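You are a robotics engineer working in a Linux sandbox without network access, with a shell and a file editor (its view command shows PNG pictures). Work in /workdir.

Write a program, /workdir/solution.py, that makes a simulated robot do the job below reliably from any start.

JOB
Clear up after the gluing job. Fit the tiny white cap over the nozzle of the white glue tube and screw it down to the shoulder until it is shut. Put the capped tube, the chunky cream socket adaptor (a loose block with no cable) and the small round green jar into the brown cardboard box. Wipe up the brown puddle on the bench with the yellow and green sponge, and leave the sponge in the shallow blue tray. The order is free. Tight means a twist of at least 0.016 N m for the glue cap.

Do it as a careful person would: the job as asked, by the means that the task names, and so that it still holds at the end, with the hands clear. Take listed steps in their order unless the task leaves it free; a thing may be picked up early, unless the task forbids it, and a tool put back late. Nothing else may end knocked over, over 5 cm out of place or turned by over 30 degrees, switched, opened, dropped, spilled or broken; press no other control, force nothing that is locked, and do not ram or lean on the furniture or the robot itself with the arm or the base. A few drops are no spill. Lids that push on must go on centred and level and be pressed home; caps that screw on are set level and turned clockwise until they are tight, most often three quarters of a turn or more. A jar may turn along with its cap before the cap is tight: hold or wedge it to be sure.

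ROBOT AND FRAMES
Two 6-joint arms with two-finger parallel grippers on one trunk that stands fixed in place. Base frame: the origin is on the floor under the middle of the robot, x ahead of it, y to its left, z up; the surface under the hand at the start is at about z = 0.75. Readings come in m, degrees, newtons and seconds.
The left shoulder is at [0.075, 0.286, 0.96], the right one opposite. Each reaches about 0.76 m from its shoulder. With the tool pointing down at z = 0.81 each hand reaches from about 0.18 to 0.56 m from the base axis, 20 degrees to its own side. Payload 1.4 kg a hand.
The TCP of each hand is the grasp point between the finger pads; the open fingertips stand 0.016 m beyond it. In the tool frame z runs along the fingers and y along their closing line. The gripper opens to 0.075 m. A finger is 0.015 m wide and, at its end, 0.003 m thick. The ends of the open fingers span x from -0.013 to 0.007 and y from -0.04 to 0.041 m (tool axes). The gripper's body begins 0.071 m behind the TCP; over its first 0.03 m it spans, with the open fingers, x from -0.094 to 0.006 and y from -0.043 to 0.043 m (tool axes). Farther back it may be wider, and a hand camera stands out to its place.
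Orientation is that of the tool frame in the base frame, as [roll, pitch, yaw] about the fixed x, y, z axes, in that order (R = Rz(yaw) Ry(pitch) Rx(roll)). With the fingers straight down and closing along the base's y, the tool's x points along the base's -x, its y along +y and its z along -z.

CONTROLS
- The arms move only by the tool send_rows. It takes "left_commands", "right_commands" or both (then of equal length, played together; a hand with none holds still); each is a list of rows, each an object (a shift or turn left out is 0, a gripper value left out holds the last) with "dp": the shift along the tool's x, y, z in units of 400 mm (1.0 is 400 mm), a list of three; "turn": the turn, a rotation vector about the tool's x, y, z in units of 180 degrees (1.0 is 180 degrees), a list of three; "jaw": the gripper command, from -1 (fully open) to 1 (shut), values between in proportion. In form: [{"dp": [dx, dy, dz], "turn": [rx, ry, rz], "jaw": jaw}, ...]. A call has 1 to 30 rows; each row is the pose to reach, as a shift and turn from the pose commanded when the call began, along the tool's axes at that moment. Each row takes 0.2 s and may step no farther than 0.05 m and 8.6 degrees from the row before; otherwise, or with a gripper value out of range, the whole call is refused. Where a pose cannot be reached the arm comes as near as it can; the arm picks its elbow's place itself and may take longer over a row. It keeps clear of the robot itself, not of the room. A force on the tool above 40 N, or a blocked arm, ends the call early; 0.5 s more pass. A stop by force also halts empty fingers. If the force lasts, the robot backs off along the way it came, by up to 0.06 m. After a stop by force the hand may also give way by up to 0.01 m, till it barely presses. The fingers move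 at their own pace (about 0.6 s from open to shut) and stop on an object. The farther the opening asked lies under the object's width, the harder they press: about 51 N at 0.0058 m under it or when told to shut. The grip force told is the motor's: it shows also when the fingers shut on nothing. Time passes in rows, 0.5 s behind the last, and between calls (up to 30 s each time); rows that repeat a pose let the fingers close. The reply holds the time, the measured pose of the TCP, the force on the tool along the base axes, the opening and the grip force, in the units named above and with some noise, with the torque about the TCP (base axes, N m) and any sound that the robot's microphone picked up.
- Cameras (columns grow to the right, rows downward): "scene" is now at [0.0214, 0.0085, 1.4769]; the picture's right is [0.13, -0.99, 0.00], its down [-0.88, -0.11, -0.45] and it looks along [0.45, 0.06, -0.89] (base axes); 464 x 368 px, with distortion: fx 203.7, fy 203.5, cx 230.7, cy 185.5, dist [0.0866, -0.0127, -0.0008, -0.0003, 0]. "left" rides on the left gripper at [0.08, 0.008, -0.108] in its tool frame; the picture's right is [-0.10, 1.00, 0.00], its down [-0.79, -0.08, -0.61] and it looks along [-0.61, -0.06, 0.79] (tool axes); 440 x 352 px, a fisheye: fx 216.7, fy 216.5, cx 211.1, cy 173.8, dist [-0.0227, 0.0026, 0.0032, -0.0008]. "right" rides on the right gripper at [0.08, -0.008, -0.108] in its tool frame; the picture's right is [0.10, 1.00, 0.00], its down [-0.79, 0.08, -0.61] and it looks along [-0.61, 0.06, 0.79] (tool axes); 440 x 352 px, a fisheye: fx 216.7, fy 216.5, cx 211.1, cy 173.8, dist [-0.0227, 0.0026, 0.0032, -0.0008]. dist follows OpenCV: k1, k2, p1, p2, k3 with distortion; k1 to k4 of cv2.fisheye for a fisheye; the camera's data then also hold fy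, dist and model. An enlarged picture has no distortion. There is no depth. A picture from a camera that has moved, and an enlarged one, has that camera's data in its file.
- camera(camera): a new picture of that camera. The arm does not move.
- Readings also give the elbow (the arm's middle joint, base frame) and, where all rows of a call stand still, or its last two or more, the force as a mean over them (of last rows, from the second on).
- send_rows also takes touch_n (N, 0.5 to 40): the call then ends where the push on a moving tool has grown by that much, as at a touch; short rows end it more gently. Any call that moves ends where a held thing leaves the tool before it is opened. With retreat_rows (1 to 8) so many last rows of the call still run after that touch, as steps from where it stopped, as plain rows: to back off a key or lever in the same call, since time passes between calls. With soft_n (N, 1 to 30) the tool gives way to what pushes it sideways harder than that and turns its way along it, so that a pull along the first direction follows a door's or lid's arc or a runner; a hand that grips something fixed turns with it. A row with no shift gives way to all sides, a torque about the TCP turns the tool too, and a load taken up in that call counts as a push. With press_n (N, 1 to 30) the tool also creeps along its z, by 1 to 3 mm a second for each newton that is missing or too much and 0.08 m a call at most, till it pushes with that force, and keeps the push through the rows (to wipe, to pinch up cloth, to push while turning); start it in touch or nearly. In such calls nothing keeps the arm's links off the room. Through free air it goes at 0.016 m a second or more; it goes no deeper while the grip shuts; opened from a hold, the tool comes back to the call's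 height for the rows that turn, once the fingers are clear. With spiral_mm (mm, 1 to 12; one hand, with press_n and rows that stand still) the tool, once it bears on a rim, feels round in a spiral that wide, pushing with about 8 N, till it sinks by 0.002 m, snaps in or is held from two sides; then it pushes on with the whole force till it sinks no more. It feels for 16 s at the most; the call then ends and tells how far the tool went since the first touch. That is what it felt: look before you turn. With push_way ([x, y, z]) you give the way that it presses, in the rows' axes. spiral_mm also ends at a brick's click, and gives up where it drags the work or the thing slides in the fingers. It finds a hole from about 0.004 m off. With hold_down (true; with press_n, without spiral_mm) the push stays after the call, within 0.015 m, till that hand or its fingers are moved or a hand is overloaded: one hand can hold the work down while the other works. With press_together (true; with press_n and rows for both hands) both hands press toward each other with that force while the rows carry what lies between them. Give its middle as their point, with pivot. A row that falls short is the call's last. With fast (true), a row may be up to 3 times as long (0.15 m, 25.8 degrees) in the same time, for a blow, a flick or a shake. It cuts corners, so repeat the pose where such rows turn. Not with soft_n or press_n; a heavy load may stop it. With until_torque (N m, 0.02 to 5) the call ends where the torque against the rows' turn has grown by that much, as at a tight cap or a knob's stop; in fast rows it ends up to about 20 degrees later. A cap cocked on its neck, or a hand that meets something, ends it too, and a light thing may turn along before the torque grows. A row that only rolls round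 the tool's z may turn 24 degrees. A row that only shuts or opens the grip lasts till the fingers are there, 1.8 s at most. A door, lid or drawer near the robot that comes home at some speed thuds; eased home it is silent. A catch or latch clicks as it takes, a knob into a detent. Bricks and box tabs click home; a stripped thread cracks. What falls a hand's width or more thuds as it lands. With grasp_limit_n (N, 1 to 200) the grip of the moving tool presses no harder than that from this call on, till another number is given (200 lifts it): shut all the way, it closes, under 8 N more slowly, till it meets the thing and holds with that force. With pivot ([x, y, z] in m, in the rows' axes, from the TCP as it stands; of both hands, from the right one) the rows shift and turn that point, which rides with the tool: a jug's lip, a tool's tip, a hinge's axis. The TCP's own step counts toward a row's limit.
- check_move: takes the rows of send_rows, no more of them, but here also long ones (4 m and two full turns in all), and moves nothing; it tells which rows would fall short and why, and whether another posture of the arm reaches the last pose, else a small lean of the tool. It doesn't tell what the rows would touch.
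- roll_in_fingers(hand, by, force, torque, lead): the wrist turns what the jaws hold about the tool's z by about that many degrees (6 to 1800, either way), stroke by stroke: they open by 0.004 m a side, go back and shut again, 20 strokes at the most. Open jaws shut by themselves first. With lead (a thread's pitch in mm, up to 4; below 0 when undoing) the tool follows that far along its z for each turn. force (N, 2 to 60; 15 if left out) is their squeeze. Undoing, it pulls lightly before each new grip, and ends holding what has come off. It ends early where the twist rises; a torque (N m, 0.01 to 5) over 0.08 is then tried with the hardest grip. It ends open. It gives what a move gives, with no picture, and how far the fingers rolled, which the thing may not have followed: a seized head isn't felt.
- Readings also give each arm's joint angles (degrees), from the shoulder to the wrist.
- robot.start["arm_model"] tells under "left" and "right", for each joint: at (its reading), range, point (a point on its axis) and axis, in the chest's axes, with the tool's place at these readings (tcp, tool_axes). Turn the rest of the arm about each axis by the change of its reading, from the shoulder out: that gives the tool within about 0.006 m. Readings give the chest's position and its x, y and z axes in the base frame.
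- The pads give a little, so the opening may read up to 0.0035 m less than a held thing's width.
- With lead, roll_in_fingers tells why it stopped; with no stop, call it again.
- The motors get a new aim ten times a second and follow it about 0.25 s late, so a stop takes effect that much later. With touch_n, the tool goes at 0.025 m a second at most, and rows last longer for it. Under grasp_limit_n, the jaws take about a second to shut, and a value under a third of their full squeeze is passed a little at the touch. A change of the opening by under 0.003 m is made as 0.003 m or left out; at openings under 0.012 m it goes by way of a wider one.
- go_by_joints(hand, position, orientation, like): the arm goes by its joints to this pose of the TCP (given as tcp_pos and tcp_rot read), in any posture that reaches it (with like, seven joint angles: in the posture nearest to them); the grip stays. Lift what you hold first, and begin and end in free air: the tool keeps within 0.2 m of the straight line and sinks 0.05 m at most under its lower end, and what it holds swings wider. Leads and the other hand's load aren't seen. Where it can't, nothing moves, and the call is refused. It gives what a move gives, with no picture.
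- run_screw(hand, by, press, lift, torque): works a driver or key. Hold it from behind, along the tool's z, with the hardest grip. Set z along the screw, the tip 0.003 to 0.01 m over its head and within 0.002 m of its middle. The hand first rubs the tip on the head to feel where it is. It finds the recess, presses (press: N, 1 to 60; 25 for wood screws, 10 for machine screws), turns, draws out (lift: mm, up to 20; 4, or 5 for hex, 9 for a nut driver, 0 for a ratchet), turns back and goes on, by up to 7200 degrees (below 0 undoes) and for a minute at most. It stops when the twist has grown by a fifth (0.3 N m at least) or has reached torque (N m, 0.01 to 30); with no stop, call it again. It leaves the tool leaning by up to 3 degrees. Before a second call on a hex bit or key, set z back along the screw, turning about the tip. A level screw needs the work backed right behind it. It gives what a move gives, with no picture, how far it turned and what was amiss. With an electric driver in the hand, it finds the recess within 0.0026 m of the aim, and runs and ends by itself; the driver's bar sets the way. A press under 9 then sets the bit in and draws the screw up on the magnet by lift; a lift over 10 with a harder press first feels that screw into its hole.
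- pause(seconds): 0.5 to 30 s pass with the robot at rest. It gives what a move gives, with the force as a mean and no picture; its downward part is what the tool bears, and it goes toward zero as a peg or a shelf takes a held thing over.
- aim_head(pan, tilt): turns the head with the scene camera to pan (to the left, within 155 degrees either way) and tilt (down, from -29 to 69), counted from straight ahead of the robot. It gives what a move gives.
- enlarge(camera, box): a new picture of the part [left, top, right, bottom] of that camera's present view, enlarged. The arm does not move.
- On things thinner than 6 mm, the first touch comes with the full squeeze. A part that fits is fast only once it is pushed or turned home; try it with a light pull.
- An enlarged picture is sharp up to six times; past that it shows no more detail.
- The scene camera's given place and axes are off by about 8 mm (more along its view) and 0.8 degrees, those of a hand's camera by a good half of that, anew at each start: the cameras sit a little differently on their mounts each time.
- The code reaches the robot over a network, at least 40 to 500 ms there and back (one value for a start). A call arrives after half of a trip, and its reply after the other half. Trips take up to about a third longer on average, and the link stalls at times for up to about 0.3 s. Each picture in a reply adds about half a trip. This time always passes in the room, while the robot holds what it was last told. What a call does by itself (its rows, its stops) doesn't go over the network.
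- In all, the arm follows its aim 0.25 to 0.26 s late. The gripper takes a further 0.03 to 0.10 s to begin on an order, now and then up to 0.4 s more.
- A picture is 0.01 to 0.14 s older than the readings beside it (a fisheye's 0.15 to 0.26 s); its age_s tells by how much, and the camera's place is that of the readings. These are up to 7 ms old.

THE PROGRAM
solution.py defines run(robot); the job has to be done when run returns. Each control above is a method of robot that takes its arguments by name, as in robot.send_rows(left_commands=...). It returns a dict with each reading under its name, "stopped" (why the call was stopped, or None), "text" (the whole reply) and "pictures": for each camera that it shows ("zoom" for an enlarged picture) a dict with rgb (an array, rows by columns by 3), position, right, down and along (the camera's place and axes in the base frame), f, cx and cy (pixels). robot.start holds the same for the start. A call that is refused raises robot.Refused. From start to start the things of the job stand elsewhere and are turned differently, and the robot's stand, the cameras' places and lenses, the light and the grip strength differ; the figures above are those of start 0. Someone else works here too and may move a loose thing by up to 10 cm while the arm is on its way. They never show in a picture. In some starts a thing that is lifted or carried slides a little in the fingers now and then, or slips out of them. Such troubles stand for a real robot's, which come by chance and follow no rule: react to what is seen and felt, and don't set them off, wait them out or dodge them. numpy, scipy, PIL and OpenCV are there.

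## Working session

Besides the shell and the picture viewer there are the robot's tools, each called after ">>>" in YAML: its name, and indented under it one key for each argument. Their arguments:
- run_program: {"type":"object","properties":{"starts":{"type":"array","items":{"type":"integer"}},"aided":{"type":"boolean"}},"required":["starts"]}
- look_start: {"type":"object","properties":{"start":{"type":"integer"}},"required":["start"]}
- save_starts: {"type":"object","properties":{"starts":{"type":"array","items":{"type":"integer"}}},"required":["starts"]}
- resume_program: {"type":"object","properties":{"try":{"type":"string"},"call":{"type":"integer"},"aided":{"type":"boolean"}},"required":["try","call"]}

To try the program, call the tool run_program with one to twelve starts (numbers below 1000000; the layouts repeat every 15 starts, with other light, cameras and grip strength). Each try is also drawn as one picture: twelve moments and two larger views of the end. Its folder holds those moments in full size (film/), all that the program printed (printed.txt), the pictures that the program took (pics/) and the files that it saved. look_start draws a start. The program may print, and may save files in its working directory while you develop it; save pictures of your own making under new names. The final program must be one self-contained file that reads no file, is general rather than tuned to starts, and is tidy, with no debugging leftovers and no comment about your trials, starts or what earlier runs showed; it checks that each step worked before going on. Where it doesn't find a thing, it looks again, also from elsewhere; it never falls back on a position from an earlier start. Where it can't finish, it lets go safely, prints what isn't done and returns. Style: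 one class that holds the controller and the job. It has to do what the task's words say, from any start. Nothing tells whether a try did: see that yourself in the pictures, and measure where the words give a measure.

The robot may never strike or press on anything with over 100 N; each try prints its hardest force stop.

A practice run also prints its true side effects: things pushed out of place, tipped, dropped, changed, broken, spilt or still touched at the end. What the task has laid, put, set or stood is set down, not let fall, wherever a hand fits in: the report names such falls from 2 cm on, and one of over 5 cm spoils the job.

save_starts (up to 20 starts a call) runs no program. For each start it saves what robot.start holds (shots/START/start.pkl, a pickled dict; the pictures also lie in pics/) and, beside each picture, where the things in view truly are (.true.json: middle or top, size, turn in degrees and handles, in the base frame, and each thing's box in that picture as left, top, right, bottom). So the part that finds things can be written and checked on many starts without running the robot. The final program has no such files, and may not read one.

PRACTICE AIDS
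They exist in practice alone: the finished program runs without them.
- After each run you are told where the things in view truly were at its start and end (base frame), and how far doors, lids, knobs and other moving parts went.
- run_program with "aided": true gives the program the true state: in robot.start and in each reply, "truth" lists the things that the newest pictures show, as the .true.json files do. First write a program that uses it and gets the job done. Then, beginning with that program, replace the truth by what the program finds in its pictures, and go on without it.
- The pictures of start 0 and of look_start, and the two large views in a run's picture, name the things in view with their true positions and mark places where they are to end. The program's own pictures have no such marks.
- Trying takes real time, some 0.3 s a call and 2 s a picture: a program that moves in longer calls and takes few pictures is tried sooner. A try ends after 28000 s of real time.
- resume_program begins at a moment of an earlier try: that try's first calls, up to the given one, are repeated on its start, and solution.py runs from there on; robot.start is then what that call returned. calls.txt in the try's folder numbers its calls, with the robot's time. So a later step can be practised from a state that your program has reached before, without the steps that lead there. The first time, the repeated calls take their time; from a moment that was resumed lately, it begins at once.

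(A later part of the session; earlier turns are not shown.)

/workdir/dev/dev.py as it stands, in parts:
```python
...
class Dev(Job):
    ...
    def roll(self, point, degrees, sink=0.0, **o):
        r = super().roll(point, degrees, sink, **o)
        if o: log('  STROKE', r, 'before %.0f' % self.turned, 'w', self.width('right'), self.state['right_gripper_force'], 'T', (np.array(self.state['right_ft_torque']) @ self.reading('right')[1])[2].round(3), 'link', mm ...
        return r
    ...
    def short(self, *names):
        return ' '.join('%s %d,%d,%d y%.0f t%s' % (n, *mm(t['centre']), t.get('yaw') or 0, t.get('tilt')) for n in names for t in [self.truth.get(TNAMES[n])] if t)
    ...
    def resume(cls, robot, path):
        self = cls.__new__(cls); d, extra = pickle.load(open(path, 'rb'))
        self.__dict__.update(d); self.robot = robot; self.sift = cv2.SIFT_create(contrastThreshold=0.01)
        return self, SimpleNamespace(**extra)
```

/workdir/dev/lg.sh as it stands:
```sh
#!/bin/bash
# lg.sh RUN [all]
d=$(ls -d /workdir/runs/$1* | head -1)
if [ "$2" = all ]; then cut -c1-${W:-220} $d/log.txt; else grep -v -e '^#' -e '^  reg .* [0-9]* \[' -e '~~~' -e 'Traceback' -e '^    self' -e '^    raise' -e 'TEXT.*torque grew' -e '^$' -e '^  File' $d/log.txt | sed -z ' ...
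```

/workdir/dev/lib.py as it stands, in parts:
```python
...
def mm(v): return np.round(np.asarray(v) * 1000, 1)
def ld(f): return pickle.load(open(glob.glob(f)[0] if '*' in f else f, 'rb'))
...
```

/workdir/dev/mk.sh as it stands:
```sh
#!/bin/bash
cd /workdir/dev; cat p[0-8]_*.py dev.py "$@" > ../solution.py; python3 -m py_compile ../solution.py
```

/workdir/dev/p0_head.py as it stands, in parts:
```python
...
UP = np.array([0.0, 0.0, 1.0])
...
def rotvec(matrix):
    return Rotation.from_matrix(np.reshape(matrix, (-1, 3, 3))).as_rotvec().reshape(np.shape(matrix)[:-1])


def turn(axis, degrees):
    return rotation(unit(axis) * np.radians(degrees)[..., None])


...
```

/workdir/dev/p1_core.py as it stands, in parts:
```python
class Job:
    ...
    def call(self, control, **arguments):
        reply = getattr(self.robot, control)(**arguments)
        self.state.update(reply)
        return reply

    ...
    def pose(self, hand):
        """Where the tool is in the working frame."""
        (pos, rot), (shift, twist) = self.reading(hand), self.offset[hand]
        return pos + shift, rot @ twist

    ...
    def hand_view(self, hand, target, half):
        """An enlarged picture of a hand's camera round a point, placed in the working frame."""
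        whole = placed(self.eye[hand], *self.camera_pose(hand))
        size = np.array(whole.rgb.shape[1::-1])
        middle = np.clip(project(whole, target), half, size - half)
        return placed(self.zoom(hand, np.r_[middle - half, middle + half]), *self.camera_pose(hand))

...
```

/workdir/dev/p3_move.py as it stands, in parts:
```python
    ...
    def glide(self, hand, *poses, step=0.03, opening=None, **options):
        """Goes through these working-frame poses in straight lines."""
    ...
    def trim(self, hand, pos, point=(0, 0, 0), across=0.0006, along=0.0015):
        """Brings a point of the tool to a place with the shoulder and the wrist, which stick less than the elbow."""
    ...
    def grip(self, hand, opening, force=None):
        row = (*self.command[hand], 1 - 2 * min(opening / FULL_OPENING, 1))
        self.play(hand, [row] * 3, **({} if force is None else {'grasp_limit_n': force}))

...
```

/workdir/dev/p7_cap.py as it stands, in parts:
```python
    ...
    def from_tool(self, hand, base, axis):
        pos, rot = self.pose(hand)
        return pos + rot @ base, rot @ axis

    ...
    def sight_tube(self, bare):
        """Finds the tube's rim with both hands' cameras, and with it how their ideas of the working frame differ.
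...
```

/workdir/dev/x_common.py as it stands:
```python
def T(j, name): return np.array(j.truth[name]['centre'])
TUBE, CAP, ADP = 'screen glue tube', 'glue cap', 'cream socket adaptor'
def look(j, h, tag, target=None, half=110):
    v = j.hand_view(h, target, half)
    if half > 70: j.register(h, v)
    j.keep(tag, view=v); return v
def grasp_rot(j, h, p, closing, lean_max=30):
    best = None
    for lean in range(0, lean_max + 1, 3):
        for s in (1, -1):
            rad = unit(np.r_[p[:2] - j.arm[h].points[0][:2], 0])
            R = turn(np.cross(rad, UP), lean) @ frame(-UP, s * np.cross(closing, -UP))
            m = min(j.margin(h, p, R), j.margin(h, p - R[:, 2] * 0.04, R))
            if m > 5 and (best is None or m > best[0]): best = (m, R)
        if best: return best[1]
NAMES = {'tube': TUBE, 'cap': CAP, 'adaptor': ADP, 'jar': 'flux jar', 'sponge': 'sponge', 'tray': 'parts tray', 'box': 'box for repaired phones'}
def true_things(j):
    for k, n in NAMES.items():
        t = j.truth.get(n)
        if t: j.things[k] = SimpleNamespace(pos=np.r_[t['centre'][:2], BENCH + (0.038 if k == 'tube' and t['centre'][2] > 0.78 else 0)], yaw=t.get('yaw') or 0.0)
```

```bash
cd /workdir/dev; cat dev.py lib.py data.py mos.py; ls ../runs | tail -8; ls ../runs/030_start0 ../runs/027*
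```

```text
import pickle, time
np.set_printoptions(suppress=True, precision=4, linewidth=200)
def mm(v): return np.round(np.asarray(v) * 1000, 1)
TNAMES = {'tube': 'screen glue tube', 'cap': 'glue cap', 'adaptor': 'cream socket adaptor', 'jar': 'flux jar', 'sponge': 'sponge', 'tray': 'parts tray', 'box': 'box for repaired phones'}
LOG = open('log.txt', 'w', buffering=1)
def log(*a): print(*a, file=LOG)
MAX_SETBACKS = 2
class Dev(Job):
    count = 0
    def __init__(self, robot):
        self.truth = {}
        self.note(robot.start)
        super().__init__(robot)
    def note(self, reply):
        for t in reply.get('truth') or []:
            if 'centre' in t: self.truth[t['name']] = t
    def call(self, control, **a):
        r = super().call(control, **a)
        self.count += 1
        self.note(r)
        if control not in ('enlarge', 'camera', 'aim_head'):
            for h in [h for h in HANDS if h + '_commands' in a or a.get('hand') == h]:
                p, R = self.reading(h)
                log('#%d %.0fs %s %s' % (self.count, r['clock'], control[:4], h[0]), len(a.get(h + '_commands', ())), 'at', mm(self.pose(h)[0]), 'F', r[h + '_ft_force'], 'w', r[h + '_width'], r[h + '_gripper_force'], r['stopped'] or '', {k: v for k, v in a.items() if 'commands' not in k and control == 'send_rows'} or '')
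            extra = [l for l in r['text'].split('\n') if not l.startswith(('left_', 'right_', 'left joints', 'right joints', 'chest', 'head', 'clock'))]
            if extra: log('    TEXT', extra)
        return r
    def register(self, hand, view):
        before = self.offset[hand]
        ok = super().register(hand, view)
        log('  reg', hand, ok and self.matched, mm(self.offset[hand][0]), 'change', mm(self.offset[hand][0] - before[0]), np.degrees(rotvec(before[1].T @ self.offset[hand][1])).round(1))
        self.keep(hand[0], view=SimpleNamespace(**{k: v for k, v in vars(view).items() if k != 'likeness'}), hand=hand)
        return ok
    def fit_fingers(self, hand, view):
        r = super().fit_fingers(hand, view); log('  fingers', hand, mm(r[0]), round(r[1], 2)); return r
    def survey(self):
        self.checkpoint(); t0 = time.time(); super().survey()
        log('SURVEY #%d %.0fs' % (self.count, time.time() - t0), ' '.join('%s %d,%d%s %.0f q%.2f' % (n[:3], *mm(t.pos[:2]), '^' * bool(t.pos[2] > 0.77), t.yaw, getattr(t, 'match', 0)) for n, t in self.things.items()), 'wet', len(self.puddle), 'packed', list(self.packed))
        self.keep('survey', plan=self.plan.rgb, head=self.head)
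    def sight(self, hand, name):
        old = self.things[name]; t = super().sight(hand, name)
        log('  sight', name, mm(t.pos - old.pos), '%.1f q%.2f' % (t.yaw - old.yaw, t.match)); return t
    def sight_container(self, hand, name):
        old = self.things[name]; t = super().sight_container(hand, name)
        log('  sight', name, mm(t.pos - old.pos), '%.1f q%.2f' % (t.yaw - old.yaw, t.match)); return t
    def pick(self, hand, hold):
        log('PICK', hand, hold.name, 'cost %.1f' % hold.cost, 'z', hold.rot[:, 2].round(2), 'x', hold.rot[:, 0].round(2)); super().pick(hand, hold); self.tr(hold.name)
    def put(self, hand, place):
        name = self.load[hand].name
        log('PUT', hand, name, mm(place.pos), '%.0f cost %.1f' % (place.yaw, place.cost)); super().put(hand, place)
    def fit_held(self, view, shape, base, axis, across, depth, tilt, gaps, least):
        spread = (frame(base - view.pos, view.rot[:, 0]) * (*np.broadcast_to(across, 2), depth)).T
        b, a, q = fit_round(view, shape, base, axis, spread, tilt, gaps)
        names = {k: v for k, v in globals().items() if k.startswith(('SHOULDER', 'NOZZLE', 'CAP_', 'TUBE_B'))}
        tag = next((k for k, v in names.items() if v is shape), 'BODY')
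        LOG.write(' |%s q%.2f %.1f %.0fd' % (tag[:8], q, 1000 * np.linalg.norm(b - base), np.degrees(np.linalg.norm(a - axis))) + '\n' * (not self.link_ok()))
        im = vars(view).setdefault('drawn', view.rgb.copy()); num = vars(view).setdefault('num', '%03d%s' % (self.count, tag[:3]))
        p, o, sg = round_body(view, b[None], a[None], shape)
        for u, g in zip(project(view, p[0]), sg): cv2.circle(im, tuple(np.int32(np.round(u))), 1, {1: (255, 0, 0), -1: (0, 0, 255), 0: (0, 200, 0)}[g], -1)
        cv2.imwrite('m%s.png' % num, im[..., ::-1])
        pickle.dump(dict(view=SimpleNamespace(**{k: v for k, v in vars(view).items() if k != 'drawn'}), args=(shape, base, axis, across, depth, tilt, gaps), out=(b, a, q)), open('f%03d_%s.pkl' % (self.count, tag), 'wb'))
        if q < least: raise RuntimeError('the tube or its cap is not seen where it should be')
        return b, a
    def sight_nozzle(self, stage):
        neck, axis, cap_axis = super().sight_nozzle(stage); gap = self.from_tool('right', *self.cap)[0] - neck
        log('  STAGE', stage, 'h %.1f' % (gap @ axis * 1000), 'lat', mm(gap - axis * (gap @ axis)), 'tilt', np.degrees(np.cross(cap_axis, axis)).round(1), 'cap', mm(self.cap[0]), 'nozzle', mm(self.nozzle[0]), self.nozzle[1].round(2), 'link', mm(self.link[0]), self.short('cap', 'tube'))
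        return neck, axis, cap_axis
    def roll(self, point, degrees, sink=0.0, **o):
        r = super().roll(point, degrees, sink, **o)
        if o: log('  STROKE', r, 'before %.0f' % self.turned, 'w', self.width('right'), self.state['right_gripper_force'], 'T', (np.array(self.state['right_ft_torque']) @ self.reading('right')[1])[2].round(3), 'link', mm(self.link[0]), 'nozzle', mm(self.nozzle[0]), self.short('cap', 'tube'))
        return r
    def screw_cap(self):
        self.checkpoint(); super().screw_cap()
    def cap_height(self):
        r = super().cap_height(); log('  CAP HEIGHT', mm(r[0]), round(r[1], 2), 'turned %.0f' % self.turned); print('cap height', mm(r[0]), 'turned %.0f' % self.turned); return r
    def let_go(self):
        import traceback; log('SETBACK', traceback.format_exc()[-600:]); self.setbacks = getattr(self, 'setbacks', 0) + 1
        if self.setbacks > MAX_SETBACKS: raise SystemExit(0)
        super().let_go()
    def keep(self, tag, **data):
        pickle.dump(dict(data, truth=dict(self.truth), pose={h: self.pose(h) for h in HANDS}, things=dict(self.things), load=dict(self.load), mount=dict(self.mount), state={k: v for k, v in self.state.items() if k not in ('pictures', 'text')}), open('k%03d_%s.pkl' % (self.count, tag), 'wb'))
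    def short(self, *names):
        return ' '.join('%s %d,%d,%d y%.0f t%s' % (n, *mm(t['centre']), t.get('yaw') or 0, t.get('tilt')) for n in names for t in [self.truth.get(TNAMES[n])] if t)
    def link_ok(self): return False
    def tr(self, *names):
        for n in names:
            t = self.truth.get(TNAMES[n])
            if t: log('  truth', n, t['centre'], 'yaw', t.get('yaw'), 'tilt', t.get('tilt'), t.get('foot_top_z'))
    def checkpoint(self, **extra):
        if self.head is None: return
        vars(self.plan).pop('likeness', None)
        d = {k: v for k, v in self.__dict__.items() if k not in ('robot', 'sift')}
        pickle.dump((d, extra), open('cp%03d.pkl' % self.count, 'wb')); log('checkpoint', self.count)
    @classmethod
    def resume(cls, robot, path):
        self = cls.__new__(cls); d, extra = pickle.load(open(path, 'rb'))
        self.__dict__.update(d); self.robot = robot; self.sift = cv2.SIFT_create(contrastThreshold=0.01)
        return self, SimpleNamespace(**extra)
import glob, pickle, sys, os
src = ''.join(open(f).read() for f in sorted(glob.glob('/workdir/dev/p[0-8]_*.py')))
exec(compile(src, 'lib_src', 'exec'), globals())
np.set_printoptions(suppress=True, precision=4, linewidth=200)
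from mos import mosaic
def mm(v): return np.round(np.asarray(v) * 1000, 1)
def ld(f): return pickle.load(open(glob.glob(f)[0] if '*' in f else f, 'rb'))
def offline(start=0):
    return Job(SimpleNamespace(start=ld('/workdir/shots/%d/start.pkl' % start)))
def show(ims, cols=3, scale=1.0): mosaic([np.ascontiguousarray(i[..., ::-1]) if i.ndim == 3 else cv2.cvtColor(i, cv2.COLOR_GRAY2BGR) for i in ims], '/tmp/a.png', cols, scale)
def draw(view, shape, base, axis, k=2, im=None):
    im = cv2.resize(view.rgb, None, fx=k, fy=k, interpolation=cv2.INTER_CUBIC) if im is None else im
    p, o, s = round_body(view, np.array([base]), np.array([axis]), shape)
    for u, sg in zip(project(view, p[0]), s): cv2.circle(im, tuple(np.int32(np.round((u + 0.5) * k - 0.5))), 1, {1: (255, 0, 0), -1: (0, 0, 255), 0: (0, 200, 0)}[sg], -1)
    return im
from lib import *
exec(open('x_common.py').read().split('def look')[0])
NAMES = {'tube': TUBE, 'cap': CAP, 'adaptor': ADP, 'jar': 'flux jar', 'sponge': 'sponge', 'tray': 'parts tray', 'box': 'box for repaired phones'}
RUNS = sorted(glob.glob('/workdir/runs/01[78]_start*'), key=lambda f: int(f.split('start')[1]) % 15)
def true(d, name):
    t = d['truth'].get(NAMES[name])
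    if not t: return None
    yaw = t.get('yaw')
    if name == 'sponge':
        c = np.array(t['corners']); e = np.roll(c, -1, 0) - c; e = e[np.linalg.norm(e[:, :2], axis=1).argmax()]; yaw = np.degrees(np.arctan2(e[1], e[0]))
    return np.array(t['centre']), yaw
def plan_of(s): return overhead(s['plan'], s['head'].pos)
def drawthing(view, name, t, im=None, k=1):
    im = cv2.resize(view.rgb, None, fx=k, fy=k, interpolation=cv2.INTER_CUBIC) if im is None else im
    for part in PARTS[name]:
        p, o = outline(part); R = turn(UP, t.yaw); p, o = t.pos + p @ R.T, o @ R.T
        p[:, 2] -= (part[6] - part[5]) / 1000 * (((view.pos - p) * o).sum(-1) > 0)
        for u in project(view, p): cv2.circle(im, tuple(np.int32(np.round((u + .5) * k - .5))), 1, (255, 0, 0), -1)
    return im
import sys, cv2, numpy as np
def mosaic(files, out, cols=3, scale=1.0, label=True):
    ims=[cv2.imread(f) if isinstance(f,str) else f for f in files]
    ims=[cv2.resize(i,None,fx=scale,fy=scale,interpolation=cv2.INTER_CUBIC if scale>1 else cv2.INTER_AREA) for i in ims]
    H=max(i.shape[0] for i in ims); W=max(i.shape[1] for i in ims)
    rows=(len(ims)+cols-1)//cols
    M=np.zeros((rows*H,cols*W,3),np.uint8)
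    for k,i in enumerate(ims):
        y,x=k//cols*H,k%cols*W
        M[y:y+i.shape[0],x:x+i.shape[1]]=i
        if label and isinstance(files[k],str): cv2.putText(M,files[k][-24:-4],(x+3,y+12),0,0.4,(0,0,255),1)
    cv2.imwrite(out,M)
if __name__=='__main__':
    mosaic(sys.argv[3:], '/tmp/a.png', int(sys.argv[1]), float(sys.argv[2]))
023_start0
024_start0
025_start0
026_start0
027_start0
028_start0
029_start0
030_start0
../runs/027_start0:
calls.txt
cp061.pkl
cp287.pkl
cp292.pkl
f086_NOZZLE_BELOW.pkl
f105_CAP_HELD.pkl
f105_NOZZLE_ABOVE.pkl
f105_NOZZLE_BELOW.pkl
f105_SHOULDER.pkl
f109_CAP_HELD.pkl
f109_CAP_MOUTH.pkl
f109_NOZZLE_ABOVE.pkl
f109_NOZZLE_BELOW.pkl
f114_CAP_HELD.pkl
f114_CAP_MOUTH.pkl
f114_NOZZLE_ABOVE.pkl
f114_NOZZLE_BELOW.pkl
f123_BODY.pkl
f123_CAP_MOUTH.pkl
f123_SHOULDER.pkl
f129_BODY.pkl
f129_CAP_MOUTH.pkl
f129_SHOULDER.pkl
f132_BODY.pkl
f132_CAP_MOUTH.pkl
f132_SHOULDER.pkl
f143_SHOULDER.pkl
f152_SHOULDER.pkl
f159_SHOULDER.pkl
f168_SHOULDER.pkl
f177_SHOULDER.pkl
f184_SHOULDER.pkl
f189_SHOULDER.pkl
f200_SHOULDER.pkl
f211_SHOULDER.pkl
f222_SHOULDER.pkl
f233_SHOULDER.pkl
f244_SHOULDER.pkl
f255_SHOULDER.pkl
f266_SHOULDER.pkl
film
film.png
k067_survey.pkl
k072_l.pkl
k075_l.pkl
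k077_l.pkl
k089_r.pkl
k092_r.pkl
k103_r.pkl
k279_l.pkl
k290_survey.pkl
k295_survey.pkl
log.txt
m086NOZ.png
m105NOZ.png
m105SHO.png
m109NOZ.png
m114NOZ.png
m123BOD.png
m123SHO.png
m129BOD.png
m129SHO.png
m132BOD.png
m132SHO.png
m143SHO.png
m152SHO.png
m159SHO.png
m168SHO.png
m177SHO.png
m184SHO.png
m189SHO.png
m200SHO.png
m211SHO.png
m222SHO.png
m233SHO.png
m244SHO.png
m255SHO.png
m266SHO.png
pics
printed.txt
solution.py

../runs/030_start0:
calls.txt
cp061.pkl
cp127.pkl
cp185.pkl
cp211.pkl
cp238.pkl
f084_NOZZLE_BELOW.pkl
f102_NOZZLE_BELOW.pkl
f103_CAP_HELD.pkl
f103_NOZZLE_ABOVE.pkl
f103_SHOULDER.pkl
f107_NOZZLE_BELOW.pkl
f108_CAP_HELD.pkl
f108_CAP_MOUTH.pkl
f108_NOZZLE_ABOVE.pkl
f111_NOZZLE_BELOW.pkl
f112_CAP_HELD.pkl
f112_CAP_MOUTH.pkl
f112_NOZZLE_ABOVE.pkl
f115_TUBE_BELOW.pkl
f116_CAP_MOUTH.pkl
f116_SHOULDER.pkl
f119_TUBE_BELOW.pkl
f120_SHOULDER.pkl
f123_TUBE_BELOW.pkl
f124_SHOULDER.pkl
f131_TUBE_BELOW.pkl
f132_SHOULDER.pkl
f137_TUBE_BELOW.pkl
f138_SHOULDER.pkl
f144_TUBE_BELOW.pkl
f145_SHOULDER.pkl
f153_TUBE_BELOW.pkl
f154_SHOULDER.pkl
f162_TUBE_BELOW.pkl
f163_SHOULDER.pkl
f175_TUBE_BELOW.pkl
film
film.png
k067_survey.pkl
k072_l.pkl
k075_l.pkl
k077_l.pkl
k087_r.pkl
k090_r.pkl
k101_r.pkl
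k181_l.pkl
k191_survey.pkl
k194_l.pkl
k196_l.pkl
k204_l.pkl
k207_l.pkl
k217_survey.pkl
k220_l.pkl
k222_l.pkl
k234_l.pkl
k244_survey.pkl
log.txt
m084NOZ.png
m102NOZ.png
m103SHO.png
m107NOZ.png
m108NOZ.png
m111NOZ.png
m112NOZ.png
m115TUB.png
m116SHO.png
m119TUB.png
m120SHO.png
m123TUB.png
m124SHO.png
m131TUB.png
m132SHO.png
m137TUB.png
m138SHO.png
m144TUB.png
m145SHO.png
m153TUB.png
m154SHO.png
m162TUB.png
m163SHO.png
m175TUB.png
pics
printed.txt
solution.py
```

```bash
cd /workdir/dev; W=230 ./lg.sh 030 all | sed -n '/^#120/,/^#178/p' | cut -c1-260
```

```text
(no output)
```

```bash
cd /workdir/dev; python3 mos.py 4 0.75 ../runs/030_start0/m{123TUB,124SHO,131TUB,132SHO,137TUB,138SHO,144TUB,145SHO,153TUB,154SHO,175TUB}.png
```

```text
(no output)
```

View /tmp/a.png

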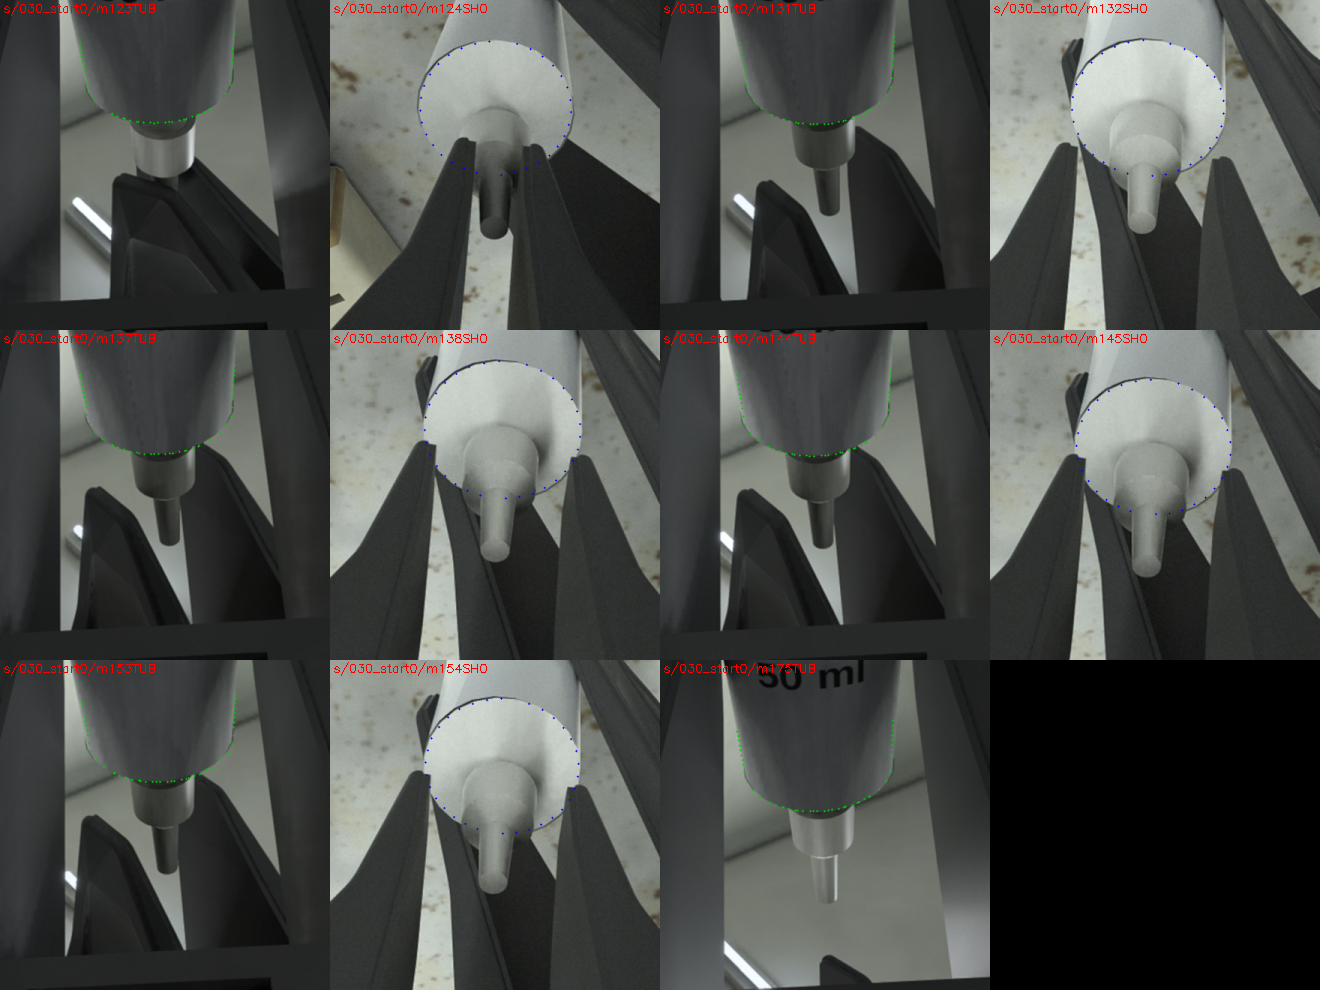

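```bash
cd /workdir/dev; grep -n '' ../runs/030_start0/log.txt | awk '/#11[7-9] /{p=1} /#17[7-9] /{p=0} p' | cut -c1-260 | cut -d: -f2-
```

```text
#117 190s send r 1 at [ 386.2 -158.5  917.1] F [3.4, 0.2, 1.8] w 0.0069 30.1  
#118 190s send r 1 at [ 386.8 -159.5  917.3] F [2.2, 1.2, -0.1] w 0.0069 29.4  
 |TUBE_BEL q0.87 0.0 0d
 |SHOULDER q0.73 0.4 0d
  STAGE 4 h 2.4 lat [0.2 0.1 0. ] tilt [-0.2 -0.2 -0. ] cap [ 1.3 -0.3 26.8] nozzle [-30.9  -0.3   3.9] [-0.99 -0.03 -0.14] link [ 1.1 -0.7 -2.6] cap 388,-155,904 y96 t7 tube 384,-148,837 y125 t6
#121 192s send r 1 at [ 386.7 -159.9  915.1] F [5.7, 2.9, 2.3] w 0.0069 29.7  
#122 193s send r 1 at [ 386.5 -159.4  914.9] F [-1.5, -0.7, 0.1] w 0.0069 30.1  
 |TUBE_BEL q0.71 0.1 0d
 |SHOULDER q0.77 0.1 0d
  STAGE 5 h -0.2 lat [0.1 0.1 0. ] tilt [-0.3 -0.6 -0.1] cap [ 1.3 -0.3 26.8] nozzle [-30.9  -0.3   3.8] [-0.99 -0.03 -0.14] link [ 1.1 -0.8 -2.7] cap 387,-154,902 y96 t7 tube 384,-148,838 y125 t6
#125 195s send r 1 at [ 386.7 -159.4  913.9] F [3.2, 0.4, 2.0] w 0.0069 30.0  
#126 196s send r 1 at [ 386.  -159.   914.2] F [3.0, 1.1, 0.4] w 0.0069 29.7  
#127 197s send r 1 at [ 386.5 -159.4  914.1] F [-2.8, -1.7, -1.1] w 0.0069 29.8  
checkpoint 127
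#128 200s send r 7 at [ 387.6 -159.1  915.5] F [1.6, 1.3, 1.0] w 0.0069 29.9  {'until_torque': 0.035}
  STROKE False before 0 w 0.0069 29.9 T -0.035 link [ 1.1 -0.8 -2.7] nozzle [-30.9  -0.3   3.8] cap 387,-155,901 y47 t6 tube 384,-148,838 y125 t6
#129 201s send r 3 at [ 387.8 -159.   915.2] F [3.2, 1.2, 0.6] w 0.0198 0.1  
#130 204s send r 11 at [ 387.3 -157.9  916.1] F [2.8, 1.8, -0.4] w 0.0198 0.0  
 |TUBE_BEL q0.82 0.3 0d
 |SHOULDER q0.89 1.4 0d
#133 206s send r 1 at [ 386.3 -159.4  910.6] F [3.6, 2.1, 2.4] w 0.0198 0.1  
#134 207s send r 1 at [ 385.9 -158.5  910.1] F [-0.5, -1.8, 2.2] w 0.0198 0.1  
#135 208s send r 1 at [ 386.4 -159.3  910.5] F [0.7, 1.0, 0.6] w 0.0198 0.1  
#136 208s send r 1 at [ 386.4 -159.1  909.9] F [-1.6, -1.6, 1.4] w 0.0198 0.1  
 |TUBE_BEL q0.85 0.1 0d
 |SHOULDER q0.87 1.0 0d
#139 210s send r 1 at [ 386.4 -159.   909.1] F [-0.3, -1.4, 1.5] w 0.0198 0.1  
#140 212s send r 3 at [ 386.5 -158.8  908.9] F [-0.9, -0.7, 2.0] w 0.0082 32.5  {'grasp_limit_n': 20}
#141 213s send r 11 at [ 387.6 -158.7  909.2] F [1.5, 0.7, -0.4] w 0.0082 31.1 stopped in row 3 (right hand): the torque grew by the amount asked; the commanded pose is now the measured one {'until_torque': 0.035}
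    TEXT ['stopped in row 3 (right hand): the torque grew by the amount asked; the commanded pose is now the measured one']
  STROKE True before 50 w 0.0082 31.1 T 0.053 link [ 2.1 -1.9 -3.5] nozzle [-31.1  -0.2   3.6] cap 388,-153,900 y40 t6 tube 385,-146,837 y125 t6
#142 215s send r 3 at [ 387.6 -158.7  908.9] F [2.0, 0.8, 0.6] w 0.0202 0.1  
#143 216s send r 1 at [ 387.1 -158.5  909.6] F [4.5, 2.2, 0.2] w 0.0202 0.0  
 |TUBE_BEL q0.87 0.8 1d
 |SHOULDER q0.87 1.7 0d
#146 218s send r 1 at [ 386.9 -158.5  906.5] F [3.2, -1.7, 2.0] w 0.0202 0.1  
#147 219s send r 1 at [ 387.  -158.4  906.9] F [5.0, 2.0, 1.1] w 0.0202 0.1  
#148 220s send r 1 at [ 386.9 -158.4  906.8] F [3.2, 1.6, 0.6] w 0.0202 0.1  
#149 220s send r 1 at [ 386.9 -158.4  906.8] F [3.3, 1.2, 1.1] w 0.0202 0.1  
#150 221s send r 1 at [ 386.8 -158.4  906.8] F [3.5, 1.3, 1.0] w 0.0202 0.0  
#151 222s send r 1 at [ 386.8 -158.4  906.8] F [2.9, 0.5, 1.4] w 0.0202 0.1  
#152 223s send r 1 at [ 386.8 -158.4  906.8] F [3.8, 0.9, -0.1] w 0.0202 0.1  
 |TUBE_BEL q0.82 0.2 1d
 |SHOULDER q0.88 0.2 0d
#155 225s send r 1 at [ 386.6 -158.   903.4] F [7.2, 0.9, 4.4] w 0.0202 0.0  
#156 226s send r 1 at [ 386.5 -158.   903.3] F [4.3, 2.0, 1.1] w 0.0202 0.0  
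#157 227s send r 1 at [ 386.5 -158.   903.3] F [3.1, 1.0, 0.5] w 0.0202 0.1  
#158 228s send r 1 at [ 386.4 -158.   903.2] F [3.3, 0.8, 1.0] w 0.0202 0.2  
#159 229s send r 1 at [ 386.4 -157.9  903.2] F [5.0, 0.6, 0.2] w 0.0202 0.2  
#160 230s send r 1 at [ 386.4 -157.9  903.2] F [3.3, 1.3, 0.2] w 0.0202 0.1  
#161 230s send r 1 at [ 386.4 -157.9  903.2] F [3.2, 0.8, 0.2] w 0.0202 0.1  
 |TUBE_BEL q0.84 0.5 1d
 |SHOULDER q0.77 0.8 0d
#164 232s send r 1 at [ 386.4 -157.5  899.9] F [1.5, -2.0, 2.4] w 0.0202 0.0  
#165 233s send r 1 at [ 386.1 -157.4  900.3] F [5.6, 1.5, 0.6] w 0.0202 0.0  
#166 234s send r 1 at [ 386.3 -157.6  899.8] F [1.9, 1.1, 1.0] w 0.0202 0.0  
#167 235s send r 1 at [ 386.3 -157.4  900.1] F [4.8, 1.7, 1.5] w 0.0202 0.2  
#168 236s send r 1 at [ 386.2 -157.4  899.7] F [4.1, 1.3, 2.3] w 0.0202 0.0  
#169 237s send r 1 at [ 386.1 -157.4  900.1] F [5.3, 1.9, 0.1] w 0.0202 0.0  
#170 238s send r 1 at [ 386.1 -157.4  899.7] F [3.3, 1.5, 2.3] w 0.0202 0.2  
#171 240s send r 3 at [ 384.4 -156.7  899. ] F [-2.6, -1.7, 0.3] w 0.0074 31.3  {'grasp_limit_n': 20}
#172 241s send r 11 at [ 384.3 -156.9  897.9] F [-1.0, -1.2, -1.2] w 0.0074 30.7 stopped in row 3 (right hand): the torque grew by the amount asked; the commanded pose is now the measured one {'until_torque': 0.035}
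    TEXT ['stopped in row 3 (right hand): the torque grew by the amount asked; the commanded pose is now the measured one']
  STROKE True before 56 w 0.0074 30.7 T -0.002 link [ 2.6 -0.1 -2.1] nozzle [-31.1  -1.2   3.5] cap 386,-150,886 y33 t9 tube 380,-140,824 y125 t9
#173 242s send r 3 at [ 384.4 -157.2  897.8] F [3.0, 1.6, 0.3] w 0.0203 0.0  
#174 244s send r 3 at [ 385.2 -162.1  938.5] F [0.2, -0.2, -1.5] w 0.0203 0.1  
 |TUBE_BEL q0.84 0.2 0d
  CAP HEIGHT 7.5 0.73 turned 66
#176 248s send r 17 at [ 219.4 -502.5 1004.6] F [4.5, -3.0, 2.9] w 0.0203 0.0  
```

```bash
cd /workdir/dev; grep -e STROKE -e 'CAP HEI' ../runs/027_start0/log.txt | cut -c1-230; sed -n 1,200p ../runs/027_start0/log.txt | grep -n -e 'grasp_limit' | cut -c1-200
```

```text
  STROKE False before 0
  STROKE False before 50
  STROKE False before 124
  STROKE False before 199
  STROKE False before 274
  STROKE True before 349
  STROKE False before 383
  STROKE True before 457
  STROKE True before 494
  STROKE True before 525
  STROKE False before 556
  STROKE True before 631
  STROKE False before 705
  STROKE False before 780
23:#82 146s send l 3 at [397.8 -21.5 765.2] F [0.6, -1.1, 1.5] w 0.0315 16.3  {'grasp_limit_n': 20}
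41:#98 171s send r 3 at [ 497.3 -173.3  774.2] F [-2.1, -0.4, -0.1] w 0.0067 11.6  {'grasp_limit_n': 15}
122:#148 221s send r 3 at [ 388.6 -138.5  917.6] F [1.3, 1.4, 0.5] w 0.0053 26.2  {'grasp_limit_n': 25}
132:#155 235s send r 3 at [ 387.1 -138.3  918.2] F [2.1, 1.1, 0.4] w 0.0051 26.9  {'grasp_limit_n': 25}
144:#164 251s send r 3 at [ 387.6 -138.1  917.6] F [3.8, 2.2, 1.4] w 0.0056 26.7  {'grasp_limit_n': 25}
156:#173 265s send r 3 at [ 386.5 -138.4  918.3] F [1.1, 0.3, 0.5] w 0.0054 27.4  {'grasp_limit_n': 25}
166:#180 280s send r 3 at [ 387.2 -138.6  919.6] F [-0.6, 0.6, -0.1] w 0.0051 28.2  {'grasp_limit_n': 25}
175:#185 289s send r 3 at [ 385.9 -139.4  919.8] F [2.4, 0.0, -0.9] w 0.0048 25.3  {'grasp_limit_n': 25}
189:#196 305s send r 3 at [ 386.2 -140.3  917.8] F [-1.1, -0.4, -0.1] w 0.0042 27.4  {'grasp_limit_n': 25}
```

```bash
cd /workdir/dev; python3 - <<'E'
from lib import *
for n in (119,123,131,137,144,153,162,175):
    d=ld('../runs/030_start0/f%03d_TUBE_BELOW.pkl'%n); print(n, mm(d['view'].pos), mm(d['out'][0]), d['out'][1])
E
sed -n 138,150p ../runs/030_start0/calls.txt | cut -c1-200; grep -v '^#' ../runs/030_start0/log.txt | head -20 | cut -c1-200;  grep -e '^#8[0-9]' ../runs/030_start0/log.txt | cut -c1-200
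```

```text
119 [309.5 -42.2 800.1] [ 384.2 -155.8  881.4] [ 0.0323 -0.1008  0.9944]
123 [309.4 -42.2 800.3] [ 384.  -155.8  881.6] [ 0.0288 -0.1021  0.9944]
131 [309.8 -42.4 800.8] [ 383.7 -155.9  882.8] [ 0.0184 -0.1013  0.9947]
137 [309.5 -42.3 800.9] [ 383.9 -155.7  882.7] [ 0.0241 -0.0982  0.9949]
144 [307.8 -41.7 799.3] [ 383.5 -154.8  880.2] [ 0.0352 -0.0938  0.995 ]
153 [306.2 -40.1 797.9] [ 382.8 -153.9  876.9] [ 0.0501 -0.0977  0.9939]
162 [304.5 -37.4 795.6] [ 381.6 -152.8  871.8] [ 0.0702 -0.1089  0.9916]
175 [302.1 -35.2 792.7] [ 380.5 -151.3  866.5] [ 0.0849 -0.1197  0.9892]
138 209.1 s enlarge
139 210.2 s send_rows
140 212.1 s send_rows
141 213.3 s send_rows
142 214.9 s send_rows
143 216.0 s send_rows
144 216.2 s enlarge
145 216.7 s enlarge
146 217.8 s send_rows
147 218.7 s send_rows
148 219.6 s send_rows
149 220.5 s send_rows
150 221.4 s send_rows
checkpoint 61
SURVEY #67 9s jar 517,64 55 q0.89 spo 514,-291 90 q0.90 box 429,371 37 q0.75 tub 398,-21 240 q0.79 ada 497,-71 270 q0.57 tra 516,-294 90 q0.77 cap 496,-174 0 q0.89 wet 0 packed []
PICK left tube cost 0.0 z [ 0.  0. -1.] x [-1.  0.  0.]
  fingers left [ 0.3 -3.1 -2.3] 0.89
  reg left 143 [ 3.   6.4 -1.9] change [ 3.   6.4 -1.9] [-2.4  3.1  0.4]
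  reg left 177 [ 1.9  8.2 -6.9] change [-2.3  0.4 -3.7] [0.8 0.2 0.1]
  sight tube [0.  0.3 0. ] 0.0 q0.78
  reg left 121 [ 0.7  7.  -6. ] change [-1.1 -1.2  0.9] [-0.2  0.2  0.2]
  sight tube [ 0.6 -0.3  0. ] 0.5 q0.81
  truth tube [0.403, -0.012, 0.778] yaw 59.0 tilt 82 [0.758, 0.798]
 |NOZZLE_B q0.74 1.6 1d
PICK right cap cost 0.0 z [ 0.  0. -1.] x [-0.5  -0.87  0.  ]
  reg right 182 [-0.8 -4.1 -1.2] change [ 0.3 -0.1 -0.7] [0.  0.  0.1]
  sight cap [ 1.  -0.3  0. ] 0.0 q0.78
  reg right 122 [-0.9 -2.8 -0.4] change [-0.2  1.2  0.8] [-0.1 -0.2 -0.1]
  sight cap [-0.1  0.4  0. ] 0.0 q0.64
  truth cap [0.5, -0.17, 0.782] yaw 92.0 tilt 0 [0.773, 0.792]
  reg right 281 [ 2.2 -5.  -0.6] change [ 2.1  0.4 -0. ] [0.1 0.  0. ]
 |NOZZLE_B q0.66 0.1 0d
 |SHOULDER q0.99 2.3 0d
#80 145s send l 3 at [396.9 -26.  768.2] F [0.2, 0.4, 1.2] w 0.0307 20.2  {'grasp_limit_n': 20}
#81 147s send l 3 at [396.1 -24.9 789. ] F [2.9, -2.7, -4.3] w 0.0307 20.0  
#82 152s send l 21 at [ 378.2 -147.1  853.7] F [0.1, -0.4, 0.8] w 0.0307 19.7  
#83 152s send l 1 at [ 377.3 -147.   850.3] F [0.9, -3.3, -1.8] w 0.0307 19.9  
#85 158s send r 23 at [ 493.7 -173.1  844.4] F [-11.7, -5.1, -1.0] w 0.0432 0.0  
#86 159s send r 1 at [ 495.8 -173.7  843.6] F [7.5, 2.2, 0.7] w 0.0272 0.0  
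#89 162s send r 3 at [ 496.6 -174.7  800.2] F [-6.6, -1.8, 1.5] w 0.0242 0.1  
```

```bash
cd /workdir/dev; cat > e14.py <<'E'
def run(robot):
    job = Dev.resume(robot, '/workdir/runs/030_start0/cp127.pkl')[0]
    def st(tag):
        s = job.state
        print(tag, 'L', mm(job.pose('left')[0]), s['left_ft_force'], 'R', mm(job.pose('right')[0]), s['right_ft_force'], 'w', s['right_width'], s['right_gripper_force'])
    start = job.pose('right')[1] @ turn(UP, -25)
    point = np.r_[job.cap[0][:2], 0.036]
    job.roll(point, 50, 0.0005, until_torque=0.035); st('stroke')
    job.grip('right', 0.02)
    def back(): job.roll(point, np.degrees(rotvec(job.pose('right')[1].T @ start)[2]))
    back()
    rim = job.sight_tube(False)[2]
    for h in (0.036, 0.034, 0.032, 0.030, 0.028, 0.026):
        point[2] = h
        job.trim('right', rim, point, along=0.0007); st('open h %.1f' % ((rim - job.pose('right')[0]) @ job.pose('right')[1][:, 2] * 1000))
    pos, rot = job.pose('right')
    job.glide('right', (pos - rot[:, 2] * 0.01, rot), step=0.01)
    for h in (0.035, 0.0335, 0.032, 0.0305, 0.029):
        point[2] = h
        rim = job.sight_tube(False)[2]
        job.trim('right', rim, point, along=0.0007)
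        job.grip('right', 0, 25); st('shut h %.1f' % ((rim - job.pose('right')[0]) @ job.pose('right')[1][:, 2] * 1000))
        job.hand_view('left', job.from_tool('left', *job.nozzle)[0] + UP * 0.018, 37)
        stopped = job.roll(point, 35, 0.0002, until_torque=0.02); st('   stopped %s %s' % (stopped, job.short('cap')))
        job.grip('right', 0.02)
        if stopped:
            for k in range(2):
                job.call('pause', seconds=10); st('   pause')
            for k in range(4):
                job.grip('right', 0.02)
            st('   calls')
        back(); st('   back')
E
./mk.sh e14.py
```

```text
(no output)
```

>>> resume_program:
  try: "runs/030_start0"
  call: 127
  aided: true

```text
start 0: the program ran to its end; ended at 371 s after 110 calls; force stops 0; side effects: glue is still touched; picture: runs/031_start0/film.png
truly, at the start (base frame, m): screen glue tube middle [0.5, -0.058, 0.796], turned 89.0 degrees; box for repaired phones middle [0.429, 0.378, 0.78], turned 37.0 degrees; cream socket adaptor middle [0.5, -0.064, 0.769], turned 90.0 degrees; flux jar middle [0.52, 0.07, 0.762], turned 90.0 degrees; sponge middle [0.402, -0.338, 0.766]; parts tray top [0.52, -0.29, 0.751], turned 88.0 degrees; green flux lid middle [0.52, 0.07, 0.771], turned 90.0 degrees; parts tray middle [0.52, -0.29, 0.759], turned 90.0 degrees; yellow screwdriver middle [0.613, -0.178, 0.756], turned 87.0 degrees; hot air heat knob middle [0.569, -0.402, 0.808], turned to -0.0 degrees (shut -120.0, open 120.0); hot air station flex middle [0.613, -0.032, 0.757]; red screwdriver middle [0.636, -0.188, 0.756], turned 98.0 degrees; hot air station plug middle [0.61, 0.2, 0.783], turned 90.0 degrees; hot air switch middle [0.574, -0.445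, 0.807], turned to 12.0 degrees (shut 12.0, open -12.0)
truly, at the end (base frame, m): screen glue tube middle [0.381, -0.143, 0.829], turned 125.0 degrees; box for repaired phones middle [0.429, 0.378, 0.78], turned 37.0 degrees; cream socket adaptor middle [0.5, -0.064, 0.769], turned 90.0 degrees; flux jar middle [0.52, 0.07, 0.762], turned 90.0 degrees; sponge middle [0.518, -0.287, 0.768]; parts tray top [0.52, -0.29, 0.751], turned 88.0 degrees; glue cap middle [0.388, -0.152, 0.89], turned -38.0 degrees; parts tray middle [0.52, -0.29, 0.759], turned 90.0 degrees; yellow screwdriver middle [0.613, -0.178, 0.756], turned 87.0 degrees; green flux lid middle [0.52, 0.07, 0.771], turned 90.0 degrees; hot air station flex middle [0.613, -0.032, 0.757]; red screwdriver middle [0.636, -0.188, 0.756], turned 98.0 degrees; grey phone battery middle [0.645, 0.05, 0.753], turned 172.0 degrees; board brush middle [0.725, -0.17, 0.758], turned 94.0 degrees; hot air station middle [0.645, -0.416, 0.817], turned -90.0 degrees; hot air handpiece middle [0.684, -0.338, 0.795], turned -180.0 degrees
truly, parts that move: hot air heat knob turns from -120 (shut) to 120 (open) degrees: -0 at the start, -0 to -0 on the way, -0 at the end; hot air switch turns from 12 (shut) to -12 (open) degrees: 12 at the start, 12 to 12 on the way, 12 at the end
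0.8] [-5.7, -1.5, -0.9] w 0.0074 40.4
   back L [ 377.3 -145.4  851.3] [1.0, -0.5, -2.1] R [ 386.6 -158.3  910.8] [4.0, 1.9, 0.7] w 0.0203 0.1
shut h 34.0 L [ 377.3 -145.4  851.6] [0.9, -0.9, -1.9] R [ 386.3 -156.9  911.8] [2.0, 0.5, -0.7] w 0.007 41.7
   stopped True cap 388,-153,899 y8 t6 L [ 376.7 -145.4  850.3] [-0.2, 0.5, -1.1] R [ 387.5 -157.5  911.4] [5.4, 2.4, 1.5] w 0.007 41.7
   pause L [ 376.4 -144.9  850. ] [-1.5, 0.8, -0.7] R [ 387.5 -158.2  910.6] [2.4, 1.5, 0.6] w 0.02 0.0
   pause L [ 376.3 -144.8  849.7] [-0.7, 0.1, -0.8] R [ 387.2 -158.3  910.5] [2.7, 1.8, 0.7] w 0.02 0.2
   calls L [ 376.3 -144.7  849.6] [0.6, 0.9, 0.4] R [ 387.1 -158.3  910.5] [2.3, 1.1, 0.7] w 0.02 0.0
   back L [ 376.3 -144.7  849.5] [-0.3, 0.2, -0.4] R [ 386.5 -159.4  912.3] [5.5, 1.6, 0.0] w 0.02 0.0
shut h 31.6 L [ 376.2 -144.9  848.9] [-0.8, 0.2, -0.9] R [ 387.4 -158.2  907.2] [3.0, 1.4, -0.5] w 0.0078 38.4
   stopped True cap 387,-153,896 y2 t8 L [ 375.4 -144.4  847.1] [-0.4, 0.6, -0.2] R [ 386.9 -157.8  905.7] [3.6, 1.9, 0.6] w 0.0078 38.6
   pause L [ 374.8 -143.9  846.1] [-0.2, 0.5, 0.2] R [ 388.1 -158.8  905.6] [1.2, 1.7, -0.1] w 0.0198 0.1
   pause L [ 374.9 -143.9  845.9] [-0.5, 0.2, -0.7] R [ 388.  -158.9  905.6] [1.4, -0.1, -0.3] w 0.0198 0.0
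   calls L [ 374.9 -143.9  845.8] [0.3, 0.1, 0.2] R [ 387.9 -158.9  905.7] [2.0, 1.7, 0.5] w 0.0198 0.0
   back L [ 374.9 -143.9  845.8] [0.3, 0.4, 0.0] R [ 387.8 -159.5  907.5] [6.4, 2.7, 0.6] w 0.0198 0.0
shut h 32.9 L [ 375.  -143.6  845.2] [-0.2, 0.8, -1.5] R [ 386.7 -158.4  904.8] [0.3, 0.6, 1.4] w 0.0074 40.8
   stopped False cap 387,-153,893 y-32 t8 L [ 374.9 -143.7  845.3] [0.0, 0.6, 0.4] R [ 386.6 -158.8  905.1] [-6.6, -1.8, -0.9] w 0.0074 41.1
   back L [ 374.9 -143.7  845.3] [0.5, 1.3, 0.1] R [ 388.3 -159.2  907.8] [4.6, 2.4, 0.4] w 0.0203 0.0
shut h 30.1 L [ 375.  -143.6  845.1] [-1.1, 0.8, -0.1] R [ 387.1 -158.1  901.5] [-3.9, -1.3, 0.3] w 0.0086 34.9
   stopped True cap 388,-152,892 y-38 t9 L [ 374.7 -143.3  844.4] [-0.1, -0.3, 0.8] R [ 387.7 -158.   901.4] [3.6, 1.6, 0.1] w 0.0086 34.8
   pause L [ 374.4 -142.7  843.1] [0.7, -0.9, -0.1] R [ 387.7 -158.1  900.2] [1.1, 1.5, 1.4] w 0.0195 0.0
   pause L [ 374.3 -142.5  842.7] [-0.1, -0.2, 0.1] R [ 387.5 -158.2  900.1] [1.7, 0.2, 0.4] w 0.0195 0.1
   calls L [ 374.3 -142.5  842.6] [-0.5, 0.6, -0.3] R [ 387.4 -158.2  900.1] [1.4, 0.9, -0.4] w 0.0195 0.1
   back L [ 374.3 -142.5  842.5] [0.5, -0.2, 0.9] R [ 385.6 -159.4  900.7] [2.2, 0.4, -1.1] w 0.0195 0.0
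```

```bash
cd /workdir/dev; head -12 ../runs/031_start0/printed.txt; grep -A1 until_torque ../runs/031_start0/log.txt | grep -v TEXT | cut -c1-150
```

```text
stroke L [ 377.8 -146.8  853.6] [0.6, -1.4, -2.7] R [ 387.8 -159.3  915.2] [-0.4, -0.1, -0.7] w 0.007 30.5
open h 36.2 L [ 377.9 -146.7  854. ] [0.5, -1.3, -2.5] R [ 386.6 -159.6  916.2] [-1.9, -0.9, 0.4] w 0.0202 0.0
open h 34.6 L [ 378.  -146.6  854.1] [0.6, -1.8, -2.5] R [ 386.4 -160.   914.6] [-1.3, -0.2, -0.9] w 0.0202 0.0
open h 31.4 L [ 378.1 -146.5  854.1] [1.1, -0.9, -3.1] R [ 386.7 -159.3  911.4] [0.2, 0.6, -0.6] w 0.0202 0.1
open h 30.6 L [ 378.1 -146.5  854. ] [-0.2, -1.7, -3.5] R [ 387.  -159.1  910.6] [-2.6, -1.9, 1.3] w 0.0202 0.1
open h 28.6 L [ 377.6 -145.8  851.8] [1.0, -1.9, -1.8] R [ 386.5 -158.7  908.7] [-2.5, -2.0, 0.3] w 0.0202 0.1
open h 27.9 L [ 377.5 -145.   850.8] [0.7, -1.6, -2.9] R [ 387.1 -159.1  907.9] [0.3, -0.5, 2.8] w 0.0202 0.3
shut h 34.5 L [ 377.4 -145.2  851.4] [1.1, -1.9, -2.4] R [ 386.4 -159.3  910.5] [-2.1, -1.7, 0.4] w 0.0074 40.8
   stopped False cap 387,-153,899 y13 t6 L [ 377.3 -145.4  851.3] [1.5, -2.5, -2.3] R [ 386.3 -158.9  910.8] [-5.7, -1.5, -0.9] w 0.0074 40.4
   back L [ 377.3 -145.4  851.3] [1.0, -0.5, -2.1] R [ 386.6 -158.3  910.8] [4.0, 1.9, 0.7] w 0.0203 0.1
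shut h 34.0 L [ 377.3 -145.4  851.6] [0.9, -0.9, -1.9] R [ 386.3 -156.9  911.8] [2.0, 0.5, -0.7] w 0.007 41.7
   stopped True cap 388,-153,899 y8 t6 L [ 376.7 -145.4  850.3] [-0.2, 0.5, -1.1] R [ 387.5 -157.5  911.4] [5.4, 2.4, 1.5] w 0.007 41.7
#128 200s send r 7 at [ 387.8 -159.3  915.2] F [-0.4, -0.1, -0.7] w 0.007 30.5  {'until_torque': 0.035}
  STROKE False before 0 w 0.007 30.5 T -0.084 link [ 1.1 -0.8 -2.7] nozzle [-30.9  -0.3   3.8] cap 388,-154,901 y96 t6 tube 384,-148,839 y125 t6
--
#167 238s send r 5 at [ 386.3 -158.9  910.8] F [-5.7, -1.5, -0.9] w 0.0074 40.4  {'until_torque': 0.02}
  STROKE False before 0 w 0.0074 40.4 T -0.072 link [ 1.8 -2.8 -4. ] nozzle [-30.9  -0.3   3.8] cap 387,-153,899 y13 t6 tube 384,-146,837 y125 t6
--
#178 250s send r 5 at [ 387.5 -157.5  911.4] F [5.4, 2.4, 1.5] w 0.007 41.7 stopped in row 3 (right hand): the torque grew by the amount asked; the co
--
#197 288s send r 5 at [ 386.9 -157.8  905.7] F [3.6, 1.9, 0.6] w 0.0078 38.6 stopped in row 3 (right hand): the torque grew by the amount asked; the c
--
#216 329s send r 5 at [ 386.6 -158.8  905.1] F [-6.6, -1.8, -0.9] w 0.0074 41.1  {'until_torque': 0.02}
  STROKE False before 0 w 0.0074 41.1 T -0.065 link [ 3.4 -0.6 -2.4] nozzle [-30.8  -1.    3.9] cap 387,-153,893 y-32 t8 tube 381,-144,831 y125 t8
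--
#229 342s send r 5 at [ 387.7 -158.   901.4] F [3.6, 1.6, 0.1] w 0.0086 34.8 stopped in row 3 (right hand): the torque grew by the amount asked; the c
```

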